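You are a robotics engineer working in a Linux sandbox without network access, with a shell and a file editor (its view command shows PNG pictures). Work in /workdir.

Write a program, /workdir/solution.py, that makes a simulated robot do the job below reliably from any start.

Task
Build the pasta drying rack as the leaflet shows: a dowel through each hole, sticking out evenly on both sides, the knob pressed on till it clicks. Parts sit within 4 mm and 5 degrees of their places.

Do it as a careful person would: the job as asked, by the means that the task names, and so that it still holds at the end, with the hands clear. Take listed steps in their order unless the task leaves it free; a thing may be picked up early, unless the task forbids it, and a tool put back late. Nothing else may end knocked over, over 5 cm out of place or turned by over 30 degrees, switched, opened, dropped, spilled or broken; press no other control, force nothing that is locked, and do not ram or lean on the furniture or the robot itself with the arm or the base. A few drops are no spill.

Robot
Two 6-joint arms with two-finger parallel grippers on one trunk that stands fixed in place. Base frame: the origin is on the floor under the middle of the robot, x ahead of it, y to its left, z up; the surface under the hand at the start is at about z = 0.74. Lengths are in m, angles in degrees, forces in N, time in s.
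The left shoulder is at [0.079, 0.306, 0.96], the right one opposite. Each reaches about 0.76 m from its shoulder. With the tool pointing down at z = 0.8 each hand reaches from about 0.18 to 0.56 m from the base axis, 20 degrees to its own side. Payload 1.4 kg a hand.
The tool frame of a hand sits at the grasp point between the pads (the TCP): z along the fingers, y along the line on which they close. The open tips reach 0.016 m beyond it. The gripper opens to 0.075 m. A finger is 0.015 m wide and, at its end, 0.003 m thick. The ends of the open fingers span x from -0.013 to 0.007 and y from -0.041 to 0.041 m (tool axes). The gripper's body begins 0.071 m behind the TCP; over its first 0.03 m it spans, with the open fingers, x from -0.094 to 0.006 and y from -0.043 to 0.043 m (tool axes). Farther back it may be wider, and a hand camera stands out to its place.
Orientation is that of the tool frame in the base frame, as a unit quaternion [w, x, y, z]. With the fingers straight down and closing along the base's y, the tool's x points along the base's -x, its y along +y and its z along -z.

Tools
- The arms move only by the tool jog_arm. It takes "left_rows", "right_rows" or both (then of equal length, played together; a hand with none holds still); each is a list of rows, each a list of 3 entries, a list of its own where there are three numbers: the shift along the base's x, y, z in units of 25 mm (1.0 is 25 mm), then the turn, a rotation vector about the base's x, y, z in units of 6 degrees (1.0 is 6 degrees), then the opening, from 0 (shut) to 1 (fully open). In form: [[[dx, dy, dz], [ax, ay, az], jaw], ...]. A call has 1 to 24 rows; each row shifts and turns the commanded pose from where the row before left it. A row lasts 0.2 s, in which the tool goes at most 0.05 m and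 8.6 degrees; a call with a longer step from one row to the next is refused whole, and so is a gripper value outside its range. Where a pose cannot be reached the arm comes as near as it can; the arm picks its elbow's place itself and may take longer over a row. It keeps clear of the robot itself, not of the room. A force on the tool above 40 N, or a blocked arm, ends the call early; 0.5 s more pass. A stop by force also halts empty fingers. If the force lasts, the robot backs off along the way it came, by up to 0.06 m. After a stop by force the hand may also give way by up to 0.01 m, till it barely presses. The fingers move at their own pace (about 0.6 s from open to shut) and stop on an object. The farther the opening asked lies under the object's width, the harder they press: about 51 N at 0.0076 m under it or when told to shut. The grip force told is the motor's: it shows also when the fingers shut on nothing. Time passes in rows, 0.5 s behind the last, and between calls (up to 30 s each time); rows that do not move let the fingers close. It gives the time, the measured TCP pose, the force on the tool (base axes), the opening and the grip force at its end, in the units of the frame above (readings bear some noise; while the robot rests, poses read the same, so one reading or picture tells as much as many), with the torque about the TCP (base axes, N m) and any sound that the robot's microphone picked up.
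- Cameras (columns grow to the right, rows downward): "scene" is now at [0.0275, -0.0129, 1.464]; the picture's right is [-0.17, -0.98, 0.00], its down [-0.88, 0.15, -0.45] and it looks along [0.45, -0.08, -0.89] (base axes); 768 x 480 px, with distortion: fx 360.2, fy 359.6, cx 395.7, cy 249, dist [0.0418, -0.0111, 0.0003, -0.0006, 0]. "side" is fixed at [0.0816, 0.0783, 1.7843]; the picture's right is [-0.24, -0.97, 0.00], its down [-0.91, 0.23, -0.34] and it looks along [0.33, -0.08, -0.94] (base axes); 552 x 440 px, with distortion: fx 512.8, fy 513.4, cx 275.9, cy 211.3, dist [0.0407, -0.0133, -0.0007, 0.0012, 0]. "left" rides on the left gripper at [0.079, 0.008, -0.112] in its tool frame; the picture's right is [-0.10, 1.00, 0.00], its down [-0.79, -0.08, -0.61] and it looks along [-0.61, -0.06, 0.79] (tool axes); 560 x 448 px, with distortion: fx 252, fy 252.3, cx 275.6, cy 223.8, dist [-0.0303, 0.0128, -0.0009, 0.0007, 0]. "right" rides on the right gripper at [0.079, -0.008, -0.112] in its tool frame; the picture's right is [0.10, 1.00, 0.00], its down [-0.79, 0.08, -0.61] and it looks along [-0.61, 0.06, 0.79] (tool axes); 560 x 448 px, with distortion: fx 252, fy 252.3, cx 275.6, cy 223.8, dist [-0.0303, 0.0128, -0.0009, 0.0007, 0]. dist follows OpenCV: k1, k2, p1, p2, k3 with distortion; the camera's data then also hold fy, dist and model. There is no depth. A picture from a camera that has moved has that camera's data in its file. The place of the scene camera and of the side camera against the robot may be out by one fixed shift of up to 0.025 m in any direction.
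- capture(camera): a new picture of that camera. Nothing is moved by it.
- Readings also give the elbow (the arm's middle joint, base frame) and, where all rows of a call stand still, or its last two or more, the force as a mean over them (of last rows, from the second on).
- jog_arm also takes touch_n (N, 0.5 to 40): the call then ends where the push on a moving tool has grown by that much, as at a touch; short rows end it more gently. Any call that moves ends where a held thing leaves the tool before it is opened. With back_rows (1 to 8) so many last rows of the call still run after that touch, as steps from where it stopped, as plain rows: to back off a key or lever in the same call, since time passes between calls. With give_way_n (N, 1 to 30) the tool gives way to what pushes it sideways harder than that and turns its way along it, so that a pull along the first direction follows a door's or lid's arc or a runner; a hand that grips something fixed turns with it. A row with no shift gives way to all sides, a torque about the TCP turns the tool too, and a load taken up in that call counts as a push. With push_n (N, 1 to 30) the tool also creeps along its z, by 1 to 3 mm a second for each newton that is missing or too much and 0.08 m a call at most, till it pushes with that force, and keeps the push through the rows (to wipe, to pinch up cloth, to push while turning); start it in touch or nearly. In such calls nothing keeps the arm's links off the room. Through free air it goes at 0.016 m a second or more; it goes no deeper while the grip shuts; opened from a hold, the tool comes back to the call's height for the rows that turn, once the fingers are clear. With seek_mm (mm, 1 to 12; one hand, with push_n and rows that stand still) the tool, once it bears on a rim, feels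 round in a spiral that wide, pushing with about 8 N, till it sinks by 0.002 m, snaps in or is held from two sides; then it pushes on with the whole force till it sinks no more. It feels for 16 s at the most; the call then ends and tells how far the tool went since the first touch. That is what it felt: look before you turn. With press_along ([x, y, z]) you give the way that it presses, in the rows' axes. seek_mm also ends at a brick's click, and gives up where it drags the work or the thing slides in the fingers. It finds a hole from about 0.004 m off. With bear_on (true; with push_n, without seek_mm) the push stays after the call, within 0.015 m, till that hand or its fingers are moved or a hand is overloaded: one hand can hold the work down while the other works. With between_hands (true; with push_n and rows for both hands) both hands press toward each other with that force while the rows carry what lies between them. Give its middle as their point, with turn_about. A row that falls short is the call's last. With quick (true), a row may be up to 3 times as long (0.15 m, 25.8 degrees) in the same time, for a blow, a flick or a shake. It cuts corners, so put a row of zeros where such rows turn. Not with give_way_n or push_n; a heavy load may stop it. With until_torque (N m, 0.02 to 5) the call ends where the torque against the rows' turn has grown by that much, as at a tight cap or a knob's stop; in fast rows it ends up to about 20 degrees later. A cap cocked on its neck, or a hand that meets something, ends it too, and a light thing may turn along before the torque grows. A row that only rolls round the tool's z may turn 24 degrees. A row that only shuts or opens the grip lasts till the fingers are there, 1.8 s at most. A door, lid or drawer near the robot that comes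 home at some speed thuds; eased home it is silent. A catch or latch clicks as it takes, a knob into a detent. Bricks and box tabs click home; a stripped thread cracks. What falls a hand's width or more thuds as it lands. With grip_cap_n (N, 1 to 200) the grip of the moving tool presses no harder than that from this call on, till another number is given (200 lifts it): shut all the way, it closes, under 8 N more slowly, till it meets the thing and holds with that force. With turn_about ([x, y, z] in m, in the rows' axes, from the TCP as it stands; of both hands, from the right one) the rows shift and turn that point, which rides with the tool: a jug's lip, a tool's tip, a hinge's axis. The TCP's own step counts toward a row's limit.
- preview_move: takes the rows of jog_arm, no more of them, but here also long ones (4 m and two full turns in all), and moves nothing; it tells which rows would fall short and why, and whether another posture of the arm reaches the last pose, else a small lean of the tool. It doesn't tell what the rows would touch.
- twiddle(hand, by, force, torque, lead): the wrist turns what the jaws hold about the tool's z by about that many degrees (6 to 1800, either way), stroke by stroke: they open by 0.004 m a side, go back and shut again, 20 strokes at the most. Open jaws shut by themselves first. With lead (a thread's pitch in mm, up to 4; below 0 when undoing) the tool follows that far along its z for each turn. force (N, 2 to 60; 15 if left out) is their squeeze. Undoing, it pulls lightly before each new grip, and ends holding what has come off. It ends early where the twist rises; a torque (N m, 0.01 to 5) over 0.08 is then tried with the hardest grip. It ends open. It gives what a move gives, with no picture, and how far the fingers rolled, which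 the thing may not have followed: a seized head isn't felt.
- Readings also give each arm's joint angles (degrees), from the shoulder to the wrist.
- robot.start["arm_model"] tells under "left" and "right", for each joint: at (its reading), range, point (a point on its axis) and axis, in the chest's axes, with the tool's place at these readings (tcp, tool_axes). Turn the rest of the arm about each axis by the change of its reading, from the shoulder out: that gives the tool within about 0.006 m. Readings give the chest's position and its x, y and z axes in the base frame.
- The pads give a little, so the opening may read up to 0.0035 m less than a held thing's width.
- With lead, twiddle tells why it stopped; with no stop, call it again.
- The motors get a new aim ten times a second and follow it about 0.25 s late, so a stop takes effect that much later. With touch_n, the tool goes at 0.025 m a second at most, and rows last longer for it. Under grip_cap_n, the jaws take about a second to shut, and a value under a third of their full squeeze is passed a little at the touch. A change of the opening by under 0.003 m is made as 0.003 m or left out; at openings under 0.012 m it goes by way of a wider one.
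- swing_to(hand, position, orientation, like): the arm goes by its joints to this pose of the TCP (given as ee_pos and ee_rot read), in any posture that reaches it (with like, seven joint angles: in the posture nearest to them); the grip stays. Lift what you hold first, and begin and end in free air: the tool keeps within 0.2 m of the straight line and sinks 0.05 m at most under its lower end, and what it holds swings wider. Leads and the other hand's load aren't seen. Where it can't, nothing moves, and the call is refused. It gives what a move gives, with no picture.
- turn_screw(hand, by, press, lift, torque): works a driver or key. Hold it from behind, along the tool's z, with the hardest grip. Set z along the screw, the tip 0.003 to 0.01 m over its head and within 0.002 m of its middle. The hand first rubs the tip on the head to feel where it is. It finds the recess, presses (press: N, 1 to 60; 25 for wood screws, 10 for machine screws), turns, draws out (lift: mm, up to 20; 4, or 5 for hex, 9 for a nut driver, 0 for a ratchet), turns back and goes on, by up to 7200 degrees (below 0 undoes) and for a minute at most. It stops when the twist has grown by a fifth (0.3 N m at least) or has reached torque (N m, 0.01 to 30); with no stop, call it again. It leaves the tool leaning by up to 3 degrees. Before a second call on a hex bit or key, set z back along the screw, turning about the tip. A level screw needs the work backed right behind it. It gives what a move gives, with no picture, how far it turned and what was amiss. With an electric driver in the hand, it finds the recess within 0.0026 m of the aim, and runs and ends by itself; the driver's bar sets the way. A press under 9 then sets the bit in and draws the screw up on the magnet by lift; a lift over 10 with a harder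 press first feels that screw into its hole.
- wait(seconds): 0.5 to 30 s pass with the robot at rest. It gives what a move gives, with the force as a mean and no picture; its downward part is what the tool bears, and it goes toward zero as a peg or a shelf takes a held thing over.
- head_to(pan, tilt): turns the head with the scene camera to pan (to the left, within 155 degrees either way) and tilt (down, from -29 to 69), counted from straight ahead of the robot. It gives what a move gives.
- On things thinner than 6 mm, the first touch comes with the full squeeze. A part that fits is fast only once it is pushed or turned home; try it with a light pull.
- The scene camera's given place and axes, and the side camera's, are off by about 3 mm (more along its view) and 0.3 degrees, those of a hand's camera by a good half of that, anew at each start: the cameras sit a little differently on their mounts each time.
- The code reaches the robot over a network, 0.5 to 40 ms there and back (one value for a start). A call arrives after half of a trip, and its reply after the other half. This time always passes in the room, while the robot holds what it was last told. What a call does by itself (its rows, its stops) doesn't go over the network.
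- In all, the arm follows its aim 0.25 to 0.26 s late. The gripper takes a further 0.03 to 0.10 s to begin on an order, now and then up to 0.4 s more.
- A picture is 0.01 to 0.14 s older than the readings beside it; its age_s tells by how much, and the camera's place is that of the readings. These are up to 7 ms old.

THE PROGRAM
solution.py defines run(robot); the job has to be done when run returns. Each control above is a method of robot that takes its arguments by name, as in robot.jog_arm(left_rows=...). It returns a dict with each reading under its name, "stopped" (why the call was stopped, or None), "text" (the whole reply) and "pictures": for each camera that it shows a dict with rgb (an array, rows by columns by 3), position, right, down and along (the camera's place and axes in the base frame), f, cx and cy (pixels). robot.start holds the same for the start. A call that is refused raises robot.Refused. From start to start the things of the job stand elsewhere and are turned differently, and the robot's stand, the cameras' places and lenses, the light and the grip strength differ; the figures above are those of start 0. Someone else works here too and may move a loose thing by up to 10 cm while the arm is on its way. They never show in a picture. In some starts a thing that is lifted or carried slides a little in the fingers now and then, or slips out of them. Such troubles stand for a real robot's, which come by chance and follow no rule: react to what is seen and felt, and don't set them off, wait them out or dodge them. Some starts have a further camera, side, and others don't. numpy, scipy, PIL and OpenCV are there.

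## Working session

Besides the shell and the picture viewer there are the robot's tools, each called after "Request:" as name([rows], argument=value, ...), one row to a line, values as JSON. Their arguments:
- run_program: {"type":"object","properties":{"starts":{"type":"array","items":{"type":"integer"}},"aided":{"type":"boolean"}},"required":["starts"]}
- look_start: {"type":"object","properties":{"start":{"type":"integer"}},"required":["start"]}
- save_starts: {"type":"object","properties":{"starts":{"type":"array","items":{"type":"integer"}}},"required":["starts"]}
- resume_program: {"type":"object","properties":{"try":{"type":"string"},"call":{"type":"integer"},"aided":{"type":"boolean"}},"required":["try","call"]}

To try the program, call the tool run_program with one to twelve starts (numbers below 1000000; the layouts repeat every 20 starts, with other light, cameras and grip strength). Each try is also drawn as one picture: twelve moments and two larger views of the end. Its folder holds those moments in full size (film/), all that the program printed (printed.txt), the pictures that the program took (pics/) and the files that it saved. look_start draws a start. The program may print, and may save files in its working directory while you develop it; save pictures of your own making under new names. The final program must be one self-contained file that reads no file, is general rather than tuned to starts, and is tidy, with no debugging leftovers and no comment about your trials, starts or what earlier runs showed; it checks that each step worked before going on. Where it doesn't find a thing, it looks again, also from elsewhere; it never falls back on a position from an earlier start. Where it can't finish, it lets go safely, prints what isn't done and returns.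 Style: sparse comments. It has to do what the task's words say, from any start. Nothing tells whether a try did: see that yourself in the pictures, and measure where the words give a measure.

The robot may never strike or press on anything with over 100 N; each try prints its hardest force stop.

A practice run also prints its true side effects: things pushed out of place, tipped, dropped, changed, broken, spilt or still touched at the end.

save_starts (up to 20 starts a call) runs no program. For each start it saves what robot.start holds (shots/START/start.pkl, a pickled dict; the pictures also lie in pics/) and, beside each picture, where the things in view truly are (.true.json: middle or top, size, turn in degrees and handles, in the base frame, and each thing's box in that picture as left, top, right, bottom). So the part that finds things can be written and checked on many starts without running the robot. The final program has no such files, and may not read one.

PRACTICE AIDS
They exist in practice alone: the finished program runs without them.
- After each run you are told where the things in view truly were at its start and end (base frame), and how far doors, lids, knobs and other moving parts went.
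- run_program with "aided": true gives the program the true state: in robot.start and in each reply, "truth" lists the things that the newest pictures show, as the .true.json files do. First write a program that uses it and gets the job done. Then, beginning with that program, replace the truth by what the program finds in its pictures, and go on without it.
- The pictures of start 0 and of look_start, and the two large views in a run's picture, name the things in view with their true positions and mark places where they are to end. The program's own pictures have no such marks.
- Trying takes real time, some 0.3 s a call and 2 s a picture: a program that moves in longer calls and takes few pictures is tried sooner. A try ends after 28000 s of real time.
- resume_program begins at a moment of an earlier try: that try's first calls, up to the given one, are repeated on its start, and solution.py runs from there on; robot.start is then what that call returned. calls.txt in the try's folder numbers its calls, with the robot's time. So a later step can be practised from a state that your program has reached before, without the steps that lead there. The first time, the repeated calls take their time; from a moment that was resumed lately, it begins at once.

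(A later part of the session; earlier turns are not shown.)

```bash
cd /workdir && cat src/f_job.py
```

```text
# ---------------------------------------------------------------- the job

HOVER, STANDOFF, EVEN = 0.05, 0.02, 0.0022
DIP = 1.6  # degrees; the loose post leans away from a push and would lock on a level dowel
DOWEL_ROLLS = np.outer([-1, 1], range(45, 91, 15)).ravel()
DOWEL_SIGHTS = [(-0.003, 0), (-0.06, 0), (-0.003, -0.03)]
SEATED = shift((FOOT_HEIGHT - TENON) * Z) @ spin(Z, [90, -90])
CAPPED = shift((POST_TOP + KNOB_RADIUS) * Z) @ spin(Z, np.arange(0, 360, 15))
FOOT_RIM = np.array([[*p[:2], z, 0] for p in FOOT.rims[0] if p[2] < 0.001 for z in (0.001, 0.017)])
Plan = namedtuple('Plan', 'comfort arm body turn grasp seat')


def threaded(k):
    """The poses of a dowel in hole k, in the post's frame."""
    along = deg(np.arctan2(*hole_axis(k)[1::-1]))
    return np.concatenate([shift(HOLES[k] * Z) @ spin(Z, along + end) @ spin(Y, DIP) @ spin(X, DOWEL_ROLLS)
                           for end in (0, 180)])


def off_table(T):
    """The hand's pose, raised as far as needed to keep its fingertips off the table."""
    lowest = apply(T, [[-0.011, 0, 0.016], [0.005, 0, 0.016]])[..., 2].min(-1)
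    return shift(np.multiply.outer(np.maximum(TABLE + 0.001 - lowest, 0), Z)) @ T


class Job(Rig):
    def __init__(self, robot):
        super().__init__(robot)
        self.homes, self.spot, self.first, self.clicked = {}, None, self.arms[0], False

    # Planning

    def pick_comfort(self, arm, body):
        """By turn of the body and grasp."""
        how = HANDLING[body.shape]
        T = body.world @ how.turns[:, None] @ how.grasps
        raised = off_table(T)
        ease = arm.comfort(shift(np.outer([0, HOVER / 2, HOVER], Z)) @ raised[:, :, None], arm.obstacles([body]), how.opening)
        return ease - 500 * (raised - T)[..., 2, 3]

    def plan(self, bodies, host, seats, arms=None):
        """The most comfortable way to bring one of the bodies to one of the seats, which are in the host's frame."""
        how, best = HANDLING[bodies[0].shape], (-np.inf, Plan(-99, *[None] * 5))
        strokes = shift(-np.outer(np.linspace(0, how.depth + STANDOFF, 5), how.way))
        path = (host.world @ seats if host else seats)[:, None] @ strokes
        others = [b for b in self.things if b not in bodies and b not in (host, self.foot) and b.parent is not self.post]
        room = 1000 * Obstacles(others + self.fixtures[1:]).distance(carried(path[:, -1], bodies[0].shape.beads)) + 10
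        held = [arm for arm in self.arms if arm.load in bodies]
        for arm in held or arms or self.arms:
            if held:
                bodies, grasps, ease = [arm.load], inv(arm.load.T)[None], np.full((1, 1, 1), 30.0)
            else:
                grasps, ease = how.grasps, np.array([self.pick_comfort(arm, b) for b in bodies])
            obstacles = arm.obstacles(bodies if len(bodies) == 1 else ())
            remote = np.array([[norm(b.place - self.foot.place)] for b in bodies])
            for g in np.flatnonzero(ease.max((0, 1)) > 0):
                T = path @ grasps[g]
                fit = np.minimum(room, arm.comfort(np.concatenate([T, T[:, :1] @ shift(-0.04 * Z)], 1), obstacles, how.opening))
                comfort = np.minimum(fit.max(), 2 * ease[..., g])
                score = 2 * np.minimum(comfort, 15) + 0.4 * (fit.max() + ease[..., g]) - 150 * remote - 99 * (comfort < 0)
                b, t = np.unravel_index(score.argmax(), score.shape)
                if score.max() > best[0]:
                    best = score.max(), Plan(comfort[b, t], arm, bodies[b], how.turns[t], grasps[g], seats[fit.argmax()])
        return best[1]

    def spare_dowels(self):
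        return [d for d in self.dowels if d in self.things and d.parent is not self.post]

    def footing(self, body, T):
        """The room round a body if it lay there; the knob can be moved aside."""
        loose = [b for b in self.things if b.parent is None and b not in (body, self.knob)]
        beads = FOOT_RIM if body is self.foot else body.shape.beads
        return Obstacles(loose + self.fixtures[1:] + self.rests).distance(carried(T, beads))

    def rehearse(self, spot, first, least):
        """The least comfort of building with the foot on that spot and the hands taking turns, this one first."""
        with self.belief.supposing():
            self.knob.T = shift(-Z)
            worst = 30 if spot is self.foot.T else self.plan([self.foot], None, spot @ spin(Z, [0, 180])).comfort
            self.foot.T = spot
            for k in range(-1, len(HOLES)):
                if worst > least:
                    plan = (self.plan([self.post], self.foot, SEATED) if k < 0 else
                            self.plan(self.spare_dowels(), self.post, threaded(k), [first.other if k % 2 else first]))
                    worst = min(worst, plan.comfort)
                    if plan.body:
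                        plan.body.parent, plan.body.T = self.post if k >= 0 else self.foot, plan.seat
        return worst

    def knob_comfort(self, spot, place):
        """How well the knob could be fetched from this place with the finished rack a little nearer than that spot."""
        with self.belief.supposing():
            self.foot.T, self.knob.T = shift(0.012 * unit((place - spot)[:3, 3] * [1, 1, 0])) @ spot, place
            self.post.parent, self.post.T = self.foot, SEATED[0]
            for k, dowel in enumerate(self.dowels):
                dowel.parent, dowel.T = self.post, threaded(k)[0]
            room = 1000 * Obstacles([Body(spot, None, FOOT)]).distance(carried(place, KNOB.beads))
            return min(room, self.plan([self.knob], self.post, CAPPED).comfort) if room > 6 else -99

    def choose_spot(self):
        """Where the foot should stand, with room for the dowels' tails, and the hand for the first dowel."""
        (near, right), (far, left) = self.area
        spots = [self.foot.T]
        for yaw in (45, 135):
            for x in np.arange(max(near + 0.085, 0.27), far, 0.01):
                row = pose(turn(Z, yaw), [[x, y, TABLE] for y in np.arange(right, left, 0.004)])
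                room = self.footing(self.foot, row)
                if room.max() > 0.009:
                    spots.append(row[np.argmax(np.minimum(room, 0.03) - 0.1 * abs(row[:, 1, 3] - (left + right) / 2))])
        best = -np.inf, self.foot.T, self.arms[0]
        for spot in spots:
            bonus = 4 * (spot is self.foot.T) + 4 * (self.knob_comfort(spot, self.knob.T) > 5) - 20 * abs(spot[0, 3] - 0.4)
            for first in self.arms:
                least, most = best[0] - bonus, 18 if spot is self.foot.T else min(18, 9 + 400 * self.footing(self.foot, spot))
                comfort = min(self.rehearse(spot, first, least), most) if least < most else least
                if comfort > least:
                    best = comfort + bonus, spot, first
        return best[1:]

    # Moving parts

    def require(self, bodies):
        for body in bodies:
            if body not in self.things:
                raise Trouble(f'the {HANDLING[body.shape].name} cannot be found')

    def confirm(self, arms, bodies, sliding=()):
        self.require(bodies)
        astray = self.observe([self.picture(arm) for arm in arms], bodies, sliding)
        hard_to_see = [d for d in self.dowels if d.parent is self.post] + [a.load for a in self.arms if a.load is self.knob]
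        astray = [b for b in astray if b in sliding or b not in hard_to_see]
        for body in astray:
            if body.parent is None:
                self.lose(body)
        if astray:
            raise Trouble(f'the {HANDLING[astray[0].shape].name} is not where it was')

    def mind_foot(self, arm, body):
        """Before going down to or with another part, see that nobody has moved the loose foot."""
        place = self.foot.place
        if body is not self.foot and self.foot in self.things and not self.rack:
            self.confirm([arm, None], [self.foot])
            if norm(self.foot.place - place) > 0.015:
                raise Trouble('the foot was moved')

    def inspect(self, arm, body, at):
        """Look at a body from two sides."""
        Q, eyes = arm.viewpoints(at, 0.18, 0.28)
        sides, last = unit(eyes - at), unit(arm.eye.place - at)
        for _ in range(2):
            last = sides[arm.visit(Q, np.minimum(norm(sides - last, axis=1), 1) + 0.5 * sides[:, 2] - travel(Q, arm.q))]
            self.confirm([arm], [body])

    def grasp(self, arm, body, where, away):
        """Close the hand on a body, coming in against this direction; where() gives the hand's pose."""
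        how, bodies = HANDLING[body.shape], [body] if body.parent is None else [self.foot] + self.rack
        arm.other.park()
        if self.belief.doubt(body, None, where()[:3, 3]) > 0.004:
            self.inspect(arm, body, body.place)
        arm.jaw = how.opening
        arm.go(shift(HOVER * away) @ where())
        self.mind_foot(arm, body)
        if body.parent is None:
            self.unsettle(body, 1.5)
        self.confirm([arm], bodies)
        arm.settle(shift(0.6 * HOVER * away) @ where(), 0.002)
        self.confirm([arm], bodies)
        try:
            arm.settle(where())
            arm.grip(0)
            if not -0.005 < arm.width - how.width < 0.003:
                raise Trouble(f'the {arm.side} hand missed the {how.name}')
        except Trouble:
            arm.grip(how.opening)
            arm.shift(HOVER * away)
            if body.parent is None:
                self.lose(body)
            raise
        self.homes.setdefault(body, body.T)
        self.untouched.discard(body)
        self.belief.attach(body, arm.hand)
        self.slacken(body, 1, 0.7)

    def pick(self, plan):
        plan.body.T = plan.body.T @ plan.turn
        self.homes.pop(plan.body, None)
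        self.grasp(plan.arm, plan.body, lambda: off_table(plan.body.world @ plan.grasp), Z)
        plan.arm.shift(0.02 * Z, 0.01, 0)
        plan.arm.back_off()
        self.unsettle(plan.body)
        self.observe([self.picture(plan.arm), self.picture()], [plan.body])

    def put_down(self, arm, place):
        body, how = arm.load, HANDLING[arm.load.shape]
        arm.go(shift(HOVER * Z) @ place @ inv(body.T))
        self.mind_foot(arm, body)
        self.unsettle(body)
        self.observe([self.picture(arm), self.picture()], [body])
        arm.settle(shift(0.015 * Z) @ place @ inv(body.T), 0.002)
        arm.line(shift(-0.002 * Z) @ place @ inv(body.T), 0.005)
        body.parent, body.T = None, place
        self.belief.forget(body, spread([3, 3, 0.5], [0.1, 0.1, 2]))
        arm.grip(how.opening)
        arm.shift(HOVER * Z)
        self.confirm([arm], [body])

    def set_aside(self, arm):
        """Put what the hand holds back where it lay, or else on a free place near there."""
        body, home = arm.load, self.homes[arm.load]
        low = shift((TABLE + DOWEL_RADIUS - home[2, 3]) * Z * (body.shape is DOWEL)) @ home
        places = nudge(low, self.rng.normal(size=(2000, 6)) * [0.1, 0.1, 0, 0, 0, 0.6])
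        places = np.concatenate([home[None], places[self.footing(body, places) > 0.012]])
        T, obstacles, width = places[:, None] @ inv(body.T), arm.obstacles(), HANDLING[body.shape].opening
        ease = np.minimum(arm.comfort(T, obstacles, width), arm.comfort(shift(HOVER * Z) @ T, obstacles, width, True))
        if ease.max() < 0:
            raise Trouble(f'there is no place to put the {HANDLING[body.shape].name} down')
        self.put_down(arm, places[np.argmax(np.minimum(ease, 10) - 20 * norm(gap(places, home)[:, :3], axis=1))])

    def empty_hands(self, but=()):
        for arm in self.arms:
            if arm.load and arm.load not in but:
                self.set_aside(arm)

    def fetch(self, bodies, host, seats, rather=None):
        """Get one of the bodies into a hand so that it can reach a seat."""
        if not bodies:
            raise Trouble('no dowel can be found')
        self.require(bodies)
        self.empty_hands(bodies)
        for _ in range(4):
            plan, held = self.plan(bodies, host, seats, rather and [rather]), [arm for arm in self.arms if arm.load in bodies]
            if plan.comfort < 3:
                plan = self.plan(bodies, host, seats)
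            if held and plan.comfort > 0:
                return plan
            if held:
                self.set_aside(held[0])
            elif plan.comfort > 0:
                self.pick(plan)
        raise Trouble(f'the {HANDLING[bodies[0].shape].name} cannot be brought to its place')

    def release(self, arm, host):
        body = arm.load
        self.belief.attach(body, host)
        arm.grip(HANDLING[body.shape].opening)
        arm.shift(-0.04 * arm.T[:3, 2], 0.012)
        self.jostle()

    def watch(self, arm, points, way, poses):
        """Bring the other hand's camera to two places, at right angles round the way in and clear of these poses."""
        eye = arm.other
        Q, places = eye.viewpoints(points, 0.15, 0.32, arm.beads(arm.joints(poses), HANDLING[arm.load.shape].opening))
        sides = unit(places - points[0])
        across = unit(np.cross(sides, way))
        worth = -3 * norm(places - points[0], axis=1) - 2 * (sides @ way + 0.2) ** 2
        for body in self.things:
            if body is not arm.load:
                at, ends = apply(inv(body.world), points[0]), apply(inv(body.world), places)
                worth -= 3 * body.shape.hides(at, ends, 0.004 * (body.shape is DOWEL))
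                if body.shape is arm.load.shape:
                    worth -= 0.5 * body.shape.hides(at, 2 * at - ends, 0.007)
        angle = norm(np.cross(across[:, None], across), axis=2)
        k = eye.visit(Q, worth + (worth + 1.5 * angle).max(1, initial=-9) + 0.2 * sides[:, 2] - 0.1 * travel(Q, eye.q))
        yield
        eye.visit(Q, worth + 1.5 * angle[k] - 0.1 * travel(Q, eye.q))
        yield

    def enter(self, plan, host, sights):
        """Line the held body up with its seat and start it in; sights are points to keep in view, from the mouth."""
        arm, body, how = plan.arm, plan.body, HANDLING[plan.body.shape]
        cameras = [arm.other, arm] if body.shape is KNOB else [arm.other]
        bodies = [body, host] + [self.foot] * (host is self.post)

        def goal(short):
            return host.world @ plan.seat @ shift(-np.multiply.outer(how.depth + short, how.way))

        def miss(short):
            return apply(goal(short), how.tip) - apply(body.world, how.tip)

        def mouth_as_seen():
            return apply(inv(arm.other.eye.world) @ goal(0), how.tip)

        def approach():
            """Bring the tip to the mouth; False if it touched the host on the way."""
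            start = mouth_as_seen()
            for _ in range(7):
                arm.shift(miss(0.0025), 0.004)
                self.confirm(cameras, bodies)
                if norm(mouth_as_seen() - start) > 0.0025:
                    return False
                if norm(np.cross(miss(0.0025), way)) < 0.0008 and norm(miss(0.0025)) < 0.002:
< truncated lines 294-332 >
...   arm.go(goal(STANDOFF) @ inv(body.T))
        self.mind_foot(arm, body)
        for _ in range(3):
            way, start, entered = goal(0)[:3, :3] @ how.way, arm.T, False
            try:
                entered = line_up() and approach() and stir_in()
            finally:
                if arm.load and not entered:
                    retreat = arm.twist if body.shape is DOWEL else arm.shift
                    retreat(min(gap(start, arm.T)[:3] @ way, -0.005) * way)
            if entered:
                return
        raise Trouble(f'the {how.name} would not go in')

    # The steps

    def get_ready(self):
        for arm in self.arms:
            arm.park()
        self.call('head_to', pan=-5, tilt=58)
        self.call('wait', seconds=0.5)

    def move(self, body, place):
        plan = self.fetch([body], None, place @ HANDLING[body.shape].turns)
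        self.put_down(plan.arm, plan.seat)

    def knob_place(self, spot):
        """A free place near the knob, if possible one from which it can be fetched when the rack stands on that spot."""
        (near, right), (far, left) = self.area
        places = shift([[x, y, TABLE + KNOB_RADIUS] for x in np.arange(max(near + 0.01, 0.19), far, 0.015)
                        for y in np.arange(right, left, 0.015)])
        room = np.minimum(self.footing(self.knob, places), Obstacles([Body(spot, None, FOOT)]).distance(carried(places, KNOB.beads)))
        places, best = places[room > 0.018], (0, None)
        for place in places[np.argsort(norm(places[:, :3, 3] - self.knob.place, axis=1))]:
            later = min(max(self.knob_comfort(spot, place), 1), 12)
            if later > best[0]:
                now = self.plan([self.knob], None, place @ HANDLING[KNOB].turns).comfort
                best = (min(later, now), place) if min(later, now) > best[0] else best
            if best[0] == 12:
                break
        return best[1]

    def draw_post_near(self):
        """From far out the post can't be taken at an angle that lets the wrist stand it upright."""
        self.empty_hands()
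        for _ in range(3):
            self.require([self.post])
            grasp = self.post.world @ HANDLING[POST].grasps.reshape(4, 4, -1, 4, 4)[:, 1, 2]
            grasp = grasp[grasp[:, 2, 2].argmin()]
            places = self.post.T @ shift(-np.outer([0.06, 0.045, 0.03], Z))
            places = places[self.footing(self.post, places) > 0]
            if len(places) == 0 or max(arm.chain.margin(arm.joints(grasp)) for arm in self.arms) >= 0:
                return
            self.move(self.post, places[0])

    def place_foot(self):
        self.empty_hands()
        self.require(self.parts)
        spot, self.first = self.choose_spot()
        self.spot = spot[:3, 3]
        if spot is self.foot.T:
            return
        if Obstacles([Body(spot, None, FOOT)]).distance(carried(self.knob.T, KNOB.beads)) < 0.012:
            place = self.knob_place(spot)
            if place is None:
                raise Trouble('there is no room for the knob')
            self.move(self.knob, place)
        self.move(self.foot, spot)
        if norm(self.foot.place - self.spot) > 0.01 or abs(self.foot.T[:3, 0] @ spot[:3, 1]) > 0.1:
            raise Trouble('the foot came to stand off its spot')

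    def clear_knob(self):
        """Move the knob if the finished rack would bar the way to it."""
        now = self.knob_comfort(self.foot.T, self.knob.T) if self.knob.parent is None else 30
        if now < 3:
            self.empty_hands()
            place = self.knob_place(self.foot.T)
            if place is not None and self.knob_comfort(self.foot.T, place) > max(now + 3, 0):
                self.move(self.knob, place)

    def set_post(self):
        if self.post.parent is self.foot:
            return
        if norm(self.foot.place - self.spot) > 0.02 or self.plan([self.post], self.foot, SEATED).comfort <= 0:
            self.place_foot()
        plan = self.fetch([self.post], self.foot, SEATED)
        arm, bodies = plan.arm, [self.post, self.foot]
        self.enter(plan, self.foot, [(-0.003, 0), (0, 0.07)])
        try:
            for _ in range(4):
                arm.shift(-0.008 * Z, 0.003)
                self.jostle()
                self.slacken(self.post, 0.5, 0.3)
                self.confirm([arm.other], bodies)
                if gap(self.post.world, self.foot.world @ plan.seat)[2] < 0.0015:
                    break
            else:
                raise Trouble('the post sticks in the foot')
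        except Trouble:
            if arm.load:
                arm.shift(0.06 * Z, 0.008)
            raise
        arm.shift(gap(arm.told, arm.aim)[2] * Z)
        self.release(arm, self.foot)
        self.post.T = plan.seat
        self.belief.forget(self.post, spread([0.5, 0.5, 0.3], 1))
        self.confirm([arm.other], bodies)

    def offset(self, k):
        """The move that would leave the dowel in hole k sticking out evenly."""
        axis = self.post.world[:3, :3] @ hole_axis(k)
        return axis * ((apply(self.post.world, HOLES[k] * Z) - self.holes[k].place) @ axis)

    def steer(self, arm, k, way, short, dip):
        """The hand's move that brings the dowel this near the middle of the upright post, on a dipping line."""
        T, centre = arm.load.world, apply(self.foot.world, self.post.T[:3, 3] + HOLES[k] * Z)
        way = unit(way - rad(dip) * Z)
        R = rot(np.cross(T[:3, 0], way) * np.sign(T[:3, 0] @ way)) @ T[:3, :3]
        lean = (apply(self.post.world, HOLES[k] * Z) - centre) @ way
        lean *= 1 if dip else -0.5  # drawing the post back upright also takes up the arm's play
        return arm.error(pose(R, centre + way * (lean - short)) @ inv(arm.load.T))

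    def slide(self, arm, k):
        """Move the held dowel to the middle, watching whether it runs through the post or takes the rack along."""
        dowel, spot, last, lag, tight = self.holes[k], self.foot.place, 0 * X, 0, False
        bodies = [dowel, self.post, self.foot]

        def allow(step):
            self.jostle()
            self.belief.loosen(self.foot, spread([200 * step, 0, 0], 0, np.c_[way, np.cross(Z, way), Z]))
            self.slacken(dowel, 0.3, 0.15)
            self.belief.pin(dowel, self.post, apply(self.post.world, HOLES[k] * Z), 0.0005)

        for _ in range(25):
            before = self.offset(k)
            way, step = unit(before * [1, 1, 0]), min(norm(before), 0.011 if tight else 0.02)
            if norm(before) < (0.001 if before @ last > 0 else 0.0017):
                return arm.shift(self.steer(arm, k, way, 0, 0), 0.002)
            if way @ last <= 0:
                arm.shift(self.steer(arm, k, way, norm(before), DIP), 0.004, 0)
                lag = 0
            move, last = self.steer(arm, k, way, norm(before) - step, DIP)[:3], way
            if tight:
                arm.twist(move)
            else:
                arm.shift(move, 0.005)
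            allow(step)
            astray = self.observe([self.picture(arm.other)], bodies)
            lag += step - (before - self.offset(k)) @ way
            if astray or lag > 0.011:
                arm.twist(0 * X)
                allow(step)
                self.confirm([arm.other], bodies)
                if norm(self.foot.place - spot) > 0.035:
                    break
                tight, last = True, 0 * X
        raise Trouble(f'dowel {k + 1} sticks in its hole')

    def regrip(self, k):
        """Take hold of the dowel in hole k near its longer end, with the other hand's camera watching."""
        dowel, how, d = self.holes[k], HANDLING[DOWEL], self.offset(k)
        if dowel.world[:3, 0] @ d < 0:
            dowel.T = dowel.T @ spin(Z, 180)
        grasps = (spin(X, np.arange(0, 360, 15))[:, None] @ how.grasps).reshape(-1, 4, 4)
        T = shift(np.outer([0, 0.5, 1], d)) @ (dowel.world @ grasps)[:, None]
        T = np.concatenate([T, T[:, ::2] @ shift(-HOVER * Z)], 1)
        comfort = np.array([arm.comfort(T, arm.obstacles([dowel]), how.opening) for arm in self.arms])
        a, g = np.unravel_index((comfort + 3 * T[:, 0, 2, 2] ** 2).argmax(), comfort.shape)
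        if comfort[a, g] < 0:
            raise Trouble(f'dowel {k + 1} cannot be reached')
        self.grasp(self.arms[a], dowel, lambda: dowel.world @ grasps[g], -T[g, 0, :3, 2])
        return self.arms[a], T[g]

    def measure(self, cameras, dowels):
        """Look where these threaded dowels lie in their holes."""
        for dowel in dowels:
            self.unsettle(dowel, 2)
        self.confirm(cameras, [self.foot] + self.rack, dowels)

    def measure_row(self, row):
        """Look squarely at the dowels of one direction, from two places."""
        axis, middle = self.post.world[:3, :3] @ hole_axis(row), apply(self.post.world, HOLES[row::2].mean() * Z)
        points = middle + np.array([a * axis + b * Z for a, b in ((0, 0), (-0.145, 0.07), (0.145, 0.07), (-0.145, -0.07), (0.145, -0.07))])
        self.empty_hands()
        last = -Z
        for _ in range(2):
            options = []
            for arm in self.arms:
                Q, eyes = arm.viewpoints(points, 0.25, 0.36)
                sides = unit(eyes - middle)
                worth = -2 * abs(sides @ axis) - 4 * (sides[:, 2] - 0.45) ** 2 - 2 * norm(eyes - middle, axis=1)
                options.append((arm, Q, worth + 1.5 * np.minimum(norm(sides - last, axis=1), 0.4)))
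            arm, Q, worth = max(options, key=lambda option: option[2].max(initial=-9))
            arm.other.park()
            arm.visit(Q, worth)
            last = unit(arm.eye.place - middle)
            self.jostle()
            self.measure([arm], [d for d in self.holes[row::2] if d])

    def centre(self, k, arm, poses=None):
        """Slide the held dowel to the middle of hole k and let go; with poses, first bring up a camera clear of them."""
        dowel, way = self.holes[k], unit(self.offset(k))
        try:
            if poses is not None:
                mouth = apply(self.post.world, HOLES[k] * Z) - POST_HALF * way
                next(self.watch(arm, mouth + [way * a + Z * b for a, b in DOWEL_SIGHTS[::2]], way, poses))
                self.confirm([arm.other], [dowel, self.post, self.foot])
            self.slide(arm, k)
        finally:
            inside = norm((dowel.place - self.post.place) @ way) < DOWEL_HALF - 0.005
            if inside and arm.load:
                self.release(arm, self.post)
            elif inside:
                self.missing.remove(dowel)
                self.holes[k], dowel.parent, dowel.T = dowel, self.post, inv(self.post.world) @ dowel.world
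                self.belief.forget(dowel, spread([12, 1, 1], 1, dowel.T[:3, :3]))
            elif arm.load:
                self.holes[k] = None
                arm.twist(-0.04 * way)
        self.measure([arm.other, None], [dowel])

    def thread(self, k, within):
        if self.holes[k] is None:
            self.clear_knob()
            plan = self.fetch(self.spare_dowels(), self.post, threaded(k), self.first.other if k % 2 else self.first)
            self.enter(plan, self.post, DOWEL_SIGHTS)
            self.holes[k] = plan.body
            self.centre(k, plan.arm)
        for _ in range(3):
            if norm(self.offset(k)) > within:
                self.measure_row(k % 2)
            if norm(self.offset(k)) <= within:
                return
            self.centre(k, *self.regrip(k))
            within = max(within, EVEN)
        raise Trouble(f'dowel {k + 1} is not in the middle')

    def uneven(self):
        return [k for k, dowel in enumerate(self.holes) if dowel is None or norm(self.offset(k)) > EVEN]

    def even_out(self):
        """Measure all dowels and set right those that have shifted."""
        for _ in range(4):
            self.measure_row(0)
            self.measure_row(1)
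            if not self.uneven():
                return
            for k in self.uneven():
                self.thread(k, 0.8 * EVEN)
        raise Trouble('the dowels keep shifting')

    def press_knob(self):
        if self.clicked:
            return
        plan = self.fetch([self.knob], self.post, CAPPED)
        arm, self.sounds = plan.arm, []
        self.enter(plan, self.post, [(0.007, 0), (0.05, 0)])
        steady = arm.told
        try:
            for _ in range(14):
                if any(word in ''.join(self.sounds) for word in ('snap', 'click')):
                    self.clicked = True
                    break
                arm.bear(-3 * Z, steady)
        finally:
            arm.shift(gap(arm.told, arm.aim), 0.008)
            if arm.load and not self.clicked:
                arm.shift(0.03 * Z, 0.006)
        if not self.clicked:
            raise Trouble('the knob did not click')
        self.release(arm, self.post)

    def attempt(self, step, *arguments):
        for tries_left in range(4, -1, -1):
            try:
                return step(*arguments)
            except Trouble as trouble:
                if not tries_left:
                    raise
                print(f'Trying again because {trouble}.')
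            self.recover()

    def recover(self):
        for _ in range(3):
            with suppress(Trouble):
                self.call('wait', seconds=1.5)
                with suppress(Slipped):
                    self.feel()
                for arm in self.arms:
                    try:
                        arm.park()
                    except Trouble:
                        arm.back_off()
                self.survey()
            if self.foot in self.things and self.post in self.things:
                break
        self.require([self.foot, self.post])

    def build(self):
        self.attempt(self.get_ready)
        self.attempt(self.survey)
        self.attempt(self.calibrate)
        self.attempt(self.furnish)
        self.attempt(self.draw_post_near)
        self.attempt(self.place_foot)
        self.attempt(self.set_post)
        for k in range(len(HOLES)):
            self.attempt(self.thread, k, 0.005)
        self.attempt(self.even_out)
        self.attempt(self.press_knob)
        self.attempt(self.even_out)
        self.attempt(self.get_ready)

    def give_up(self, trouble):
        for step in (self.empty_hands, self.empty_hands, self.get_ready):
            with suppress(Trouble):
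                step()
        undone = ['the post is not in the foot'] * (self.post.parent is not self.foot)
        undone += [f'dowel {k + 1} is uneven' if self.holes[k] else f'hole {k + 1} has no dowel' for k in self.uneven()]
        undone += ['the knob is not on'] * (self.knob.parent is not self.post)
        undone += [f'the {arm.side} hand found no safe place to let go' for arm in self.arms if arm.load]
        print(f'Stopped because {trouble}. Not done: {"; ".join(undone) or "the last check"}.')


def run(robot):
    job = Job(robot)
    try:
        job.build()
    except (Trouble, np.linalg.LinAlgError) as trouble:
        job.give_up(trouble)
```

```bash
cd /workdir && cat src/e_rig.py && cat src/c_find.py
```

```text
# ---------------------------------------------------------------- the robot and what it knows of the table

Handling = namedtuple('Handling', 'name grasps turns opening width way tip depth')


def grasps_from_above(places, tilts, depth, yaws=(0,)):
    return np.array([shift(place) @ spin(Z, yaw) @ spin(Y, -tilt) @ pose(DOWN) @ shift([0.003, 0, -depth])
                     for place in places for yaw in yaws for tilt in tilts])


POST_GRASPS = grasps_from_above(np.outer([0.098, 0.118, 0.146, 0.166], X), range(-25, 6, 5), 0.002)
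HANDLING = {
    FOOT: Handling('foot', grasps_from_above([[0, (FOOT_HALF[1] + MORTISE_HALF[1]) / 2, 0.023]], range(-20, 21, 10), 0.009, (0, 180)),
                   spin(Z, [0, 180]), 0.067, FOOT_HALF[1] - MORTISE_HALF[1], -Z, np.zeros(3), 0.0),
    POST: Handling('post', np.concatenate([spin(Z, roll) @ pose(LYING.T) @ POST_GRASPS for roll in (0, 90, 180, 270)]),
                   spin(Z, [0]), 0.055, 2 * POST_HALF, -Z, np.zeros(3), TENON),
    DOWEL: Handling('dowel', grasps_from_above([-0.112 * X], range(-40, 41, 10), 0.004, (0, 180)),
                    spin(Z, [0, 180]), 0.03, 2 * DOWEL_RADIUS, X, DOWEL_HALF * X, DOWEL_HALF + POST_HALF),
    KNOB: Handling('knob', grasps_from_above([0 * X], (0, 10, 20, 25, 30, 35, 40, 45), 0.005),
                   spin(Z, np.arange(0, 360, 15)), 0.055, 2 * KNOB_RADIUS, -Z, -KNOB_RADIUS * Z, PIN)}


def fixture(lo, hi, T=np.eye(4)):
    shape = Shape()
    shape.solids = [(np.array(lo, float), np.array(hi, float), 0.0)]
    return Body(T, shape=shape)


def doubtful(found, least=0.45):
    return [b for b, (hits, in_sight) in found.items() if in_sight >= 10 and hits < (least - 0.2 * (b.shape is KNOB)) * in_sight]


class Rig:
    def __init__(self, robot):
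        self.robot, self.belief, self.rng = robot, Belief(), np.random.default_rng(0)
        self.parts = [self.belief.forget(Body(np.eye(4), None, shape), spread(0, 0))
                      for shape in [FOOT, POST, KNOB] + [DOWEL] * len(HOLES)]
        self.foot, self.post, self.knob, *self.dowels = self.parts
        self.missing, self.untouched, self.holes = list(self.parts), set(self.parts), [None] * len(HOLES)
        self.fixtures = [fixture([-1, -2, 0], [2, 2, TABLE]), fixture([-0.3, -0.43, 0.795], [0.158, 0.43, 0.862]),
                         fixture([-0.05, -0.04, 0.8], [0.05, 0.04, 1.5])]
        self.trunk = Obstacles(self.fixtures[1:])
        self.gains = {name: white_balance(pic) for name, pic in robot.start['pictures'].items()}
        self.arms = [Arm(self, side, robot.start) for side in ('left', 'right')]
        self.scene_eye, self.sounds = None, []

    @property
    def things(self):
        """The parts whose places are known."""
        return [b for b in self.parts if not any(b is m or b.rides_on(m) for m in self.missing)]

    @property
    def rack(self):
        return [b for b in self.parts if b.rides_on(self.foot)]

    @property
    def standing(self):
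        """What the arms must avoid: a rack that has shifted still stands near its old place."""
        return self.things + ([self.foot] + self.rack if self.rack and self.foot in self.missing else [])

    def lose(self, body):
        if body not in self.missing:
            self.missing.append(body)
        self.untouched.discard(body)
        self.holes = [None if dowel is body else dowel for dowel in self.holes]
        body.T, body.parent = body.world, None

    def call(self, name, **arguments):
        try:
            reply = getattr(self.robot, name)(**arguments)
        except self.robot.Refused as refusal:
            raise Trouble(f'{name} was refused: {refusal}')
        for arm in self.arms:
            arm.read(reply)
        self.sounds.append(str(reply.get('heard', '')))
        return reply

    def feel(self):
        for arm in self.arms:
            body = arm.load
            if body and arm.width < 0.6 * HANDLING[body.shape].width:
                self.lose(body)
                raise Slipped(f'the {HANDLING[body.shape].name} slipped out of the {arm.side} hand')

    def picture(self, arm=None):
        name = arm.side if arm else 'scene'
        pic = self.robot.capture(camera=name)['pictures'][name]
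        if arm:
            arm.update(camera_pose(pic) @ inv(arm.mount))
        elif self.scene_eye is None:
            self.scene_eye = self.belief.forget(Body(camera_pose(pic)), spread(12, 0.35))
        beads = [carried(a.T, hand_beads(a.width)) if a is arm else a.bulk() for a in self.arms]
        return View(pic, arm.eye if arm else self.scene_eye, np.vstack(beads), self.gains[name])

    def slacken(self, body, mm, degrees):
        """Allow for a held body having slid in the fingers."""
        B = np.eye(6)
        B[:3, 3:] = -skew(body.T[:3, 3])
        self.belief.loosen(body, B @ spread(mm, degrees) @ B.T)

    def jostle(self, much=1):
        """Allow for the rack having been touched."""
        self.belief.loosen(self.foot, much ** 2 * spread([1.2, 1.2, 0.05], [0.1, 0.1, 0.5]))
        if self.post.parent is self.foot:
            self.belief.loosen(self.post, spread(0.1, [0.8, 0.8, 0.4]))

    def unsettle(self, body, much=1):
        """Allow for a body having shifted in the ways that are open to it."""
        if body.parent is None:
            self.belief.loosen(body, much ** 2 * spread([2, 2, 0.1], [0.05, 0.05, 1]))
        elif body.parent is self.foot:
            self.jostle(1.5 * much)
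        elif body.parent is self.post:
            self.belief.loosen(body, spread([1.5 * much, 0.3, 0.3], [0, 0.8, 0.8], body.T[:3, :3]))
        else:
            self.slacken(body, much * np.array([2, 0.5, 2]), much * np.array([0.5, 1.5, 0.7]))

    def observe(self, views, bodies, sliding=()):
        """Learn from the views; gives the bodies that aren't where believed. The sliding ones may have moved lengthwise."""
        belief, bodies = self.belief, [b for b in bodies if b in self.things]
        prior, found = belief.save(), belief.fit(views, bodies, self.things)
        for much, least in ((1, 0.75), (4, 0.45)):
            weak, first = doubtful(found, least), belief.save()
            if weak:
                belief.restore(prior)
                for body in weak:
                    self.unsettle(body, much)
                wider, again = belief.save(), belief.fit(views, bodies, self.things)
                if sum(again[b][0] - found[b][0] * (1.08 if b in weak else 1) for b in bodies) > 3:
                    prior, found = wider, again
                else:
                    belief.restore(first)
        astray = doubtful(found)
        long = [b for b in bodies if b.shape.spine and b not in astray and (b.parent is None or b in sliding)]
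        slides = {b: overshoot(views, b, self.things) or b.parent is self.post and creep(views[0], b, self.things) for b in long}
        slid = {b: apply(b.T, d * b.shape.spine[0]) for b, d in slides.items() if d}
        if astray or slid:
            belief.restore(prior)
            for body, origin in slid.items():
                axis = body.shape.spine[0]
                body.T = body.T @ shift(axis * (apply(inv(body.T), origin) @ axis))
                belief.loosen(body, spread(3 * axis, 0, body.T[:3, :3]))
            belief.fit(views, [b for b in bodies if b not in astray], self.things)
        return astray

    def choose(self, views, body, ways):
        """Try each way in which the body may lie and keep the best, if the views bear it out."""
        best, kept, bodies = -np.inf, None, [body] + [b for b in self.parts if b.rides_on(body)]
        for T in ways:
            with self.belief.supposing():
                body.T = T
                found = self.belief.fit(views, bodies, self.things)
                hits, in_sight = sum(found.values())
                if hits >= 4 and body not in doubtful(found) and 2 * hits - in_sight > best + 1:
                    best, kept = 2 * hits - in_sight, self.belief.save()
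        if kept:
            self.belief.restore(kept)
        return kept is not None

    def find(self, view):
        for shape in HANDLING:
            wanted = [b for b in self.missing if b.shape is shape]
            if shape is FOOT and self.rack:
                tries, doubt = [shift(NEARBY) @ self.foot.T], spread([14, 14, 0.3], [0.1, 0.1, 7])
            else:
                tries, doubt = guesses(view, shape, len(wanted) + 3, self.things), spread([6, 6, 0.6], [0.1, 0.1, 2])
            for ways in tries if wanted else []:
                body, saved = wanted[0], self.belief.save()
                body.T = ways[0]
                self.belief.forget(body, doubt if body in self.untouched or shape is FOOT else spread([7, 7, 6], 2))
                self.belief.tie(body, view.eye)
                self.missing.remove(body)
                if self.choose([view], body, ways):
                    wanted.remove(body)
                else:
                    self.missing.append(body)
                    self.belief.restore(saved)
                if not wanted:
                    break

    def look_around(self):
        """Views of the table: first from the head, then from the hands."""
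        for arm in self.arms:
            arm.park()
        yield self.picture()
        for y in (0.05, -0.1, 0.25, -0.3, 0.0, -0.2):
            arm, spot = self.arms[y < 0], np.array([self.rng.uniform(0.3, 0.45), y, TABLE])
            if arm.load is None:
                Q, eyes = arm.viewpoints(spot, 0.36, 0.45)
                arm.visit(Q, unit(eyes - spot)[:, 2])
                yield self.picture(arm)
                arm.park()

    def survey(self):
        """Check the parts that lie or stand on the table, and find those that are missing."""
        for view in self.look_around():
            loose = [b for b in self.things if b.parent is None]
            for body in loose:
                self.unsettle(body)
            for body in self.observe([view], loose):
                self.lose(body)
            self.find(view)
            if not self.missing:
                return
        raise Trouble('not found: ' + ', '.join(HANDLING[b.shape].name for b in self.missing))

    def calibrate(self):
        """Learn each arm's joint offsets from unlike views of the parts."""
        for arm in self.arms:
            arm.other.park()
            seen = []
            for _ in range(4):
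                large = [b for b in (self.foot, self.post) if b in self.things]
                if len(large) < 2:
                    raise Trouble('a part was moved')
                Q, eyes = arm.viewpoints([self.foot.place, apply(self.post.world, 0.14 * Z)], 0.27, 0.36)
                room = np.minimum(arm.obstacles().distance(arm.beads(Q)), headroom(arm.beads(Q)))
                novelty = np.min([norm(Q - q, axis=1) for q in seen] or [Q[:, 0] * 0], 0)
                seen.append(Q[arm.visit(Q, np.minimum(novelty, 1.3) + unit(eyes - self.foot.place)[:, 2]
                                        + np.minimum(room, 0.06) * 30)])
                view = self.picture(arm)
                for body in self.observe([view], large + [self.knob] if len(seen) == 1 else self.things):
                    if body in large:
                        self.lose(body)

    def furnish(self):
        """Fence off the leaflet, the dowel rests and whatever stands beside the parts."""
        for arm in self.arms:
            arm.park()
        view = self.picture()
        self.observe([view], self.things)
        P = np.vstack([carried(b.world, b.shape.beads) for b in self.things])
        self.area = P[:, :2].min(0), P[:, :2].max(0)
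        (_, right), (far, left) = self.area
        score, T = find_leaflet(view)
        if score < 0.15 or T[0, 3] < far - 0.045:
            T = shift([far + 0.01, 0, TABLE])
        self.fixtures += [fixture([0, -0.5, -0.1], [0.1, 0.9, 0.31], T @ spin(Y, LEAFLET_LEAN)),
                          fixture([0, left + 0.085, 0], [1, 1, 0.83]), fixture([0, -1, 0], [1, right - 0.085, 0.83])]
        self.rests = [fixture([-0.017, -0.02, -0.02], [0.017, 0.02, -0.003], d.world @ shift(end * X))
                      for d in self.dowels for end in (-0.083, 0.083)]


# ---------------------------------------------------------------- finding parts on the table

CELL = 0.002
GRID = np.stack(np.meshgrid(np.arange(380) * CELL + 0.1, np.arange(600) * CELL - 0.6, indexing='ij'), -1)
LYING = np.array([[0, 0, 1], [0, -1, 0], [1, 0, 0.0]])
NEARBY = 0.035 * np.array([[x, y, 0] for x in range(-3, 4) for y in range(-3, 4) if x * x + y * y < 11])
LEAFLET_TOP, LEAFLET_LEAN = 1.005, 29


def plane(z):
    return np.dstack([GRID, np.full(GRID.shape[:2], z)])


def white_balance(pic):
    """The gains that give the table top its usual colour."""
    view = View(pic, Body(camera_pose(pic)), None)
    uv = view.project(plane(TABLE)[50:250:3, 100:500:3])
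    rgb = view.sample(view.rgb, uv)[view.within(uv)]
    rgb = rgb[(rgb.max(1) > 110) & (rgb.max(1) < 250) & (rgb.max(1) < 1.33 * rgb.min(1))]
    if len(rgb) < 200:
        return 1.0
    gain = np.array([205, 201, 184]) / np.median(rgb, 0)
    return gain * np.clip(gain[1], 0.9, 1.15) / gain[1]


def top_view(view, z, bodies=()):
    """The colour classes as seen from above at this height, and where neither arms nor the bodies hide them."""
    P, eye = plane(z), view.eye.place
    uv, coarse = view.project(P), P[::2, ::2].reshape(-1, 3)
    free = view.sees(coarse)
    for body in bodies:
        back = inv(body.world)
        free &= ~body.shape.hides(apply(back, eye), apply(back, coarse), 0.003)
    free = np.kron(free.reshape(P[::2, ::2].shape[:2]), np.ones((2, 2), bool))
    known = free & view.within(uv) & ((P - eye) @ view.eye.world[:3, 2] > 0.05)
    return view.sample(view.kinds, uv), known.astype(np.float32)


def outside(P, half, yaw):
    d = abs(P @ turn(Z, yaw)[:2, :2]) - half
    return norm(np.maximum(d, 0), axis=-1) + np.minimum(d.max(-1), 0)


def matches(inner, outer, known, half, border, yaws, count):
    """The best places (score, xy, yaw) for a rectangle of one class with a border of another on both sides."""
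    def share(image, kernel, caution):
        kernel = (kernel / kernel.sum()).astype(np.float32)
        part, seen = (cv2.filter2D(m, -1, kernel, borderType=cv2.BORDER_CONSTANT) for m in (image * known, known))
        return part / (seen + caution * (1 - seen))

    n = int((norm(half) + border[1]) / CELL) + 1
    P = np.stack(np.meshgrid(*[np.arange(-n, n + 1) * CELL] * 2, indexing='ij'), -1)
    best, angle = np.zeros(known.shape, np.float32), np.zeros(known.shape)
    for yaw in yaws:
        d = outside(P, half, yaw)
        side = (d > border[0]) & (d < border[1]) & (P @ turn(Z, yaw)[:2, 1] > 0)
        score = share(inner, ramp(-d, -CELL / 2, CELL / 2), 0.5) * share(outer, side, 0.1) * share(outer, side[::-1, ::-1], 0.1)
        angle[score > best], best = yaw, np.maximum(score, best)
    found = []
    for _ in range(count):
        k = np.unravel_index(best.argmax(), best.shape)
        found.append((float(best[k]), GRID[k], angle[k]))
        best[outside(GRID - GRID[k], np.multiply(half, 1.6), angle[k]) < 0.006] = 0
    return found


def guesses(view, shape, count, bodies):
    """Likely loose parts of this shape besides the known bodies; each guess lists the ways in which it may lie."""
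    z, colour, half, border, step, least = {FOOT: (0.762, WOOD, FOOT_HALF, (0.014, 0.028), 5, 0.52),
                                            POST: (0.758, WOOD, (0.136, POST_HALF), (0.008, 0.022), 2.5, 0.4),
                                            DOWEL: (0.757, PALE, (DOWEL_HALF, 0.004), (0.004, 0.012), 1.5, 0.4),
                                            KNOB: (0.756, RED, (0.011, 0.011), (0.01, 0.02), 180, 0.5)}[shape]
    kinds, known = top_view(view, z, bodies)
    inner, known = kinds[..., colour] * (1 - kinds[..., LIGHT]), known * (1 - kinds[..., DARK])
    outer = np.maximum(kinds[..., LIGHT], kinds[..., WOOD if shape is DOWEL else LIGHT])
    for score, xy, yaw in matches(inner, outer, known, half, border, np.arange(0, 180, step), count):
        T = pose(turn(Z, yaw), [*xy, {FOOT: TABLE, POST: TABLE + POST_HALF}.get(shape, z)])
        if score < least:
            return
        if shape is POST:
            yield [T @ spin(Z, end) @ pose(LYING) @ spin(Z, roll) @ shift(-s * Z)
                   for end in (0, 180) for roll in (0, 90) for s in (0.128, 0.144)]
        else:
            yield T @ shift(np.outer([0, -0.016, 0.016], X)) if shape is DOWEL else [T]


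def find_leaflet(view):
    """The pose of the leaflet's foot line, from its upper edge."""
    kinds, known = top_view(view, LEAFLET_TOP)
    known *= (abs(GRID[..., 1]) < 0.45) & (GRID[..., 0] > 0.5)
    paper = kinds[..., LIGHT] * view.sample(ramp(view.rgb.max(2), 125, 150), view.project(plane(LEAFLET_TOP)))
    score, xy, yaw = matches(paper, 1 - paper, known, (0.05, 0.21), (0.0, 0.02), np.arange(-6, 6.1), 1)[0]
    run = (LEAFLET_TOP - TABLE) * np.tan(rad(LEAFLET_LEAN))
    return score, pose(turn(Z, yaw), [*xy, TABLE]) @ shift((0.045 - run) * X)
```

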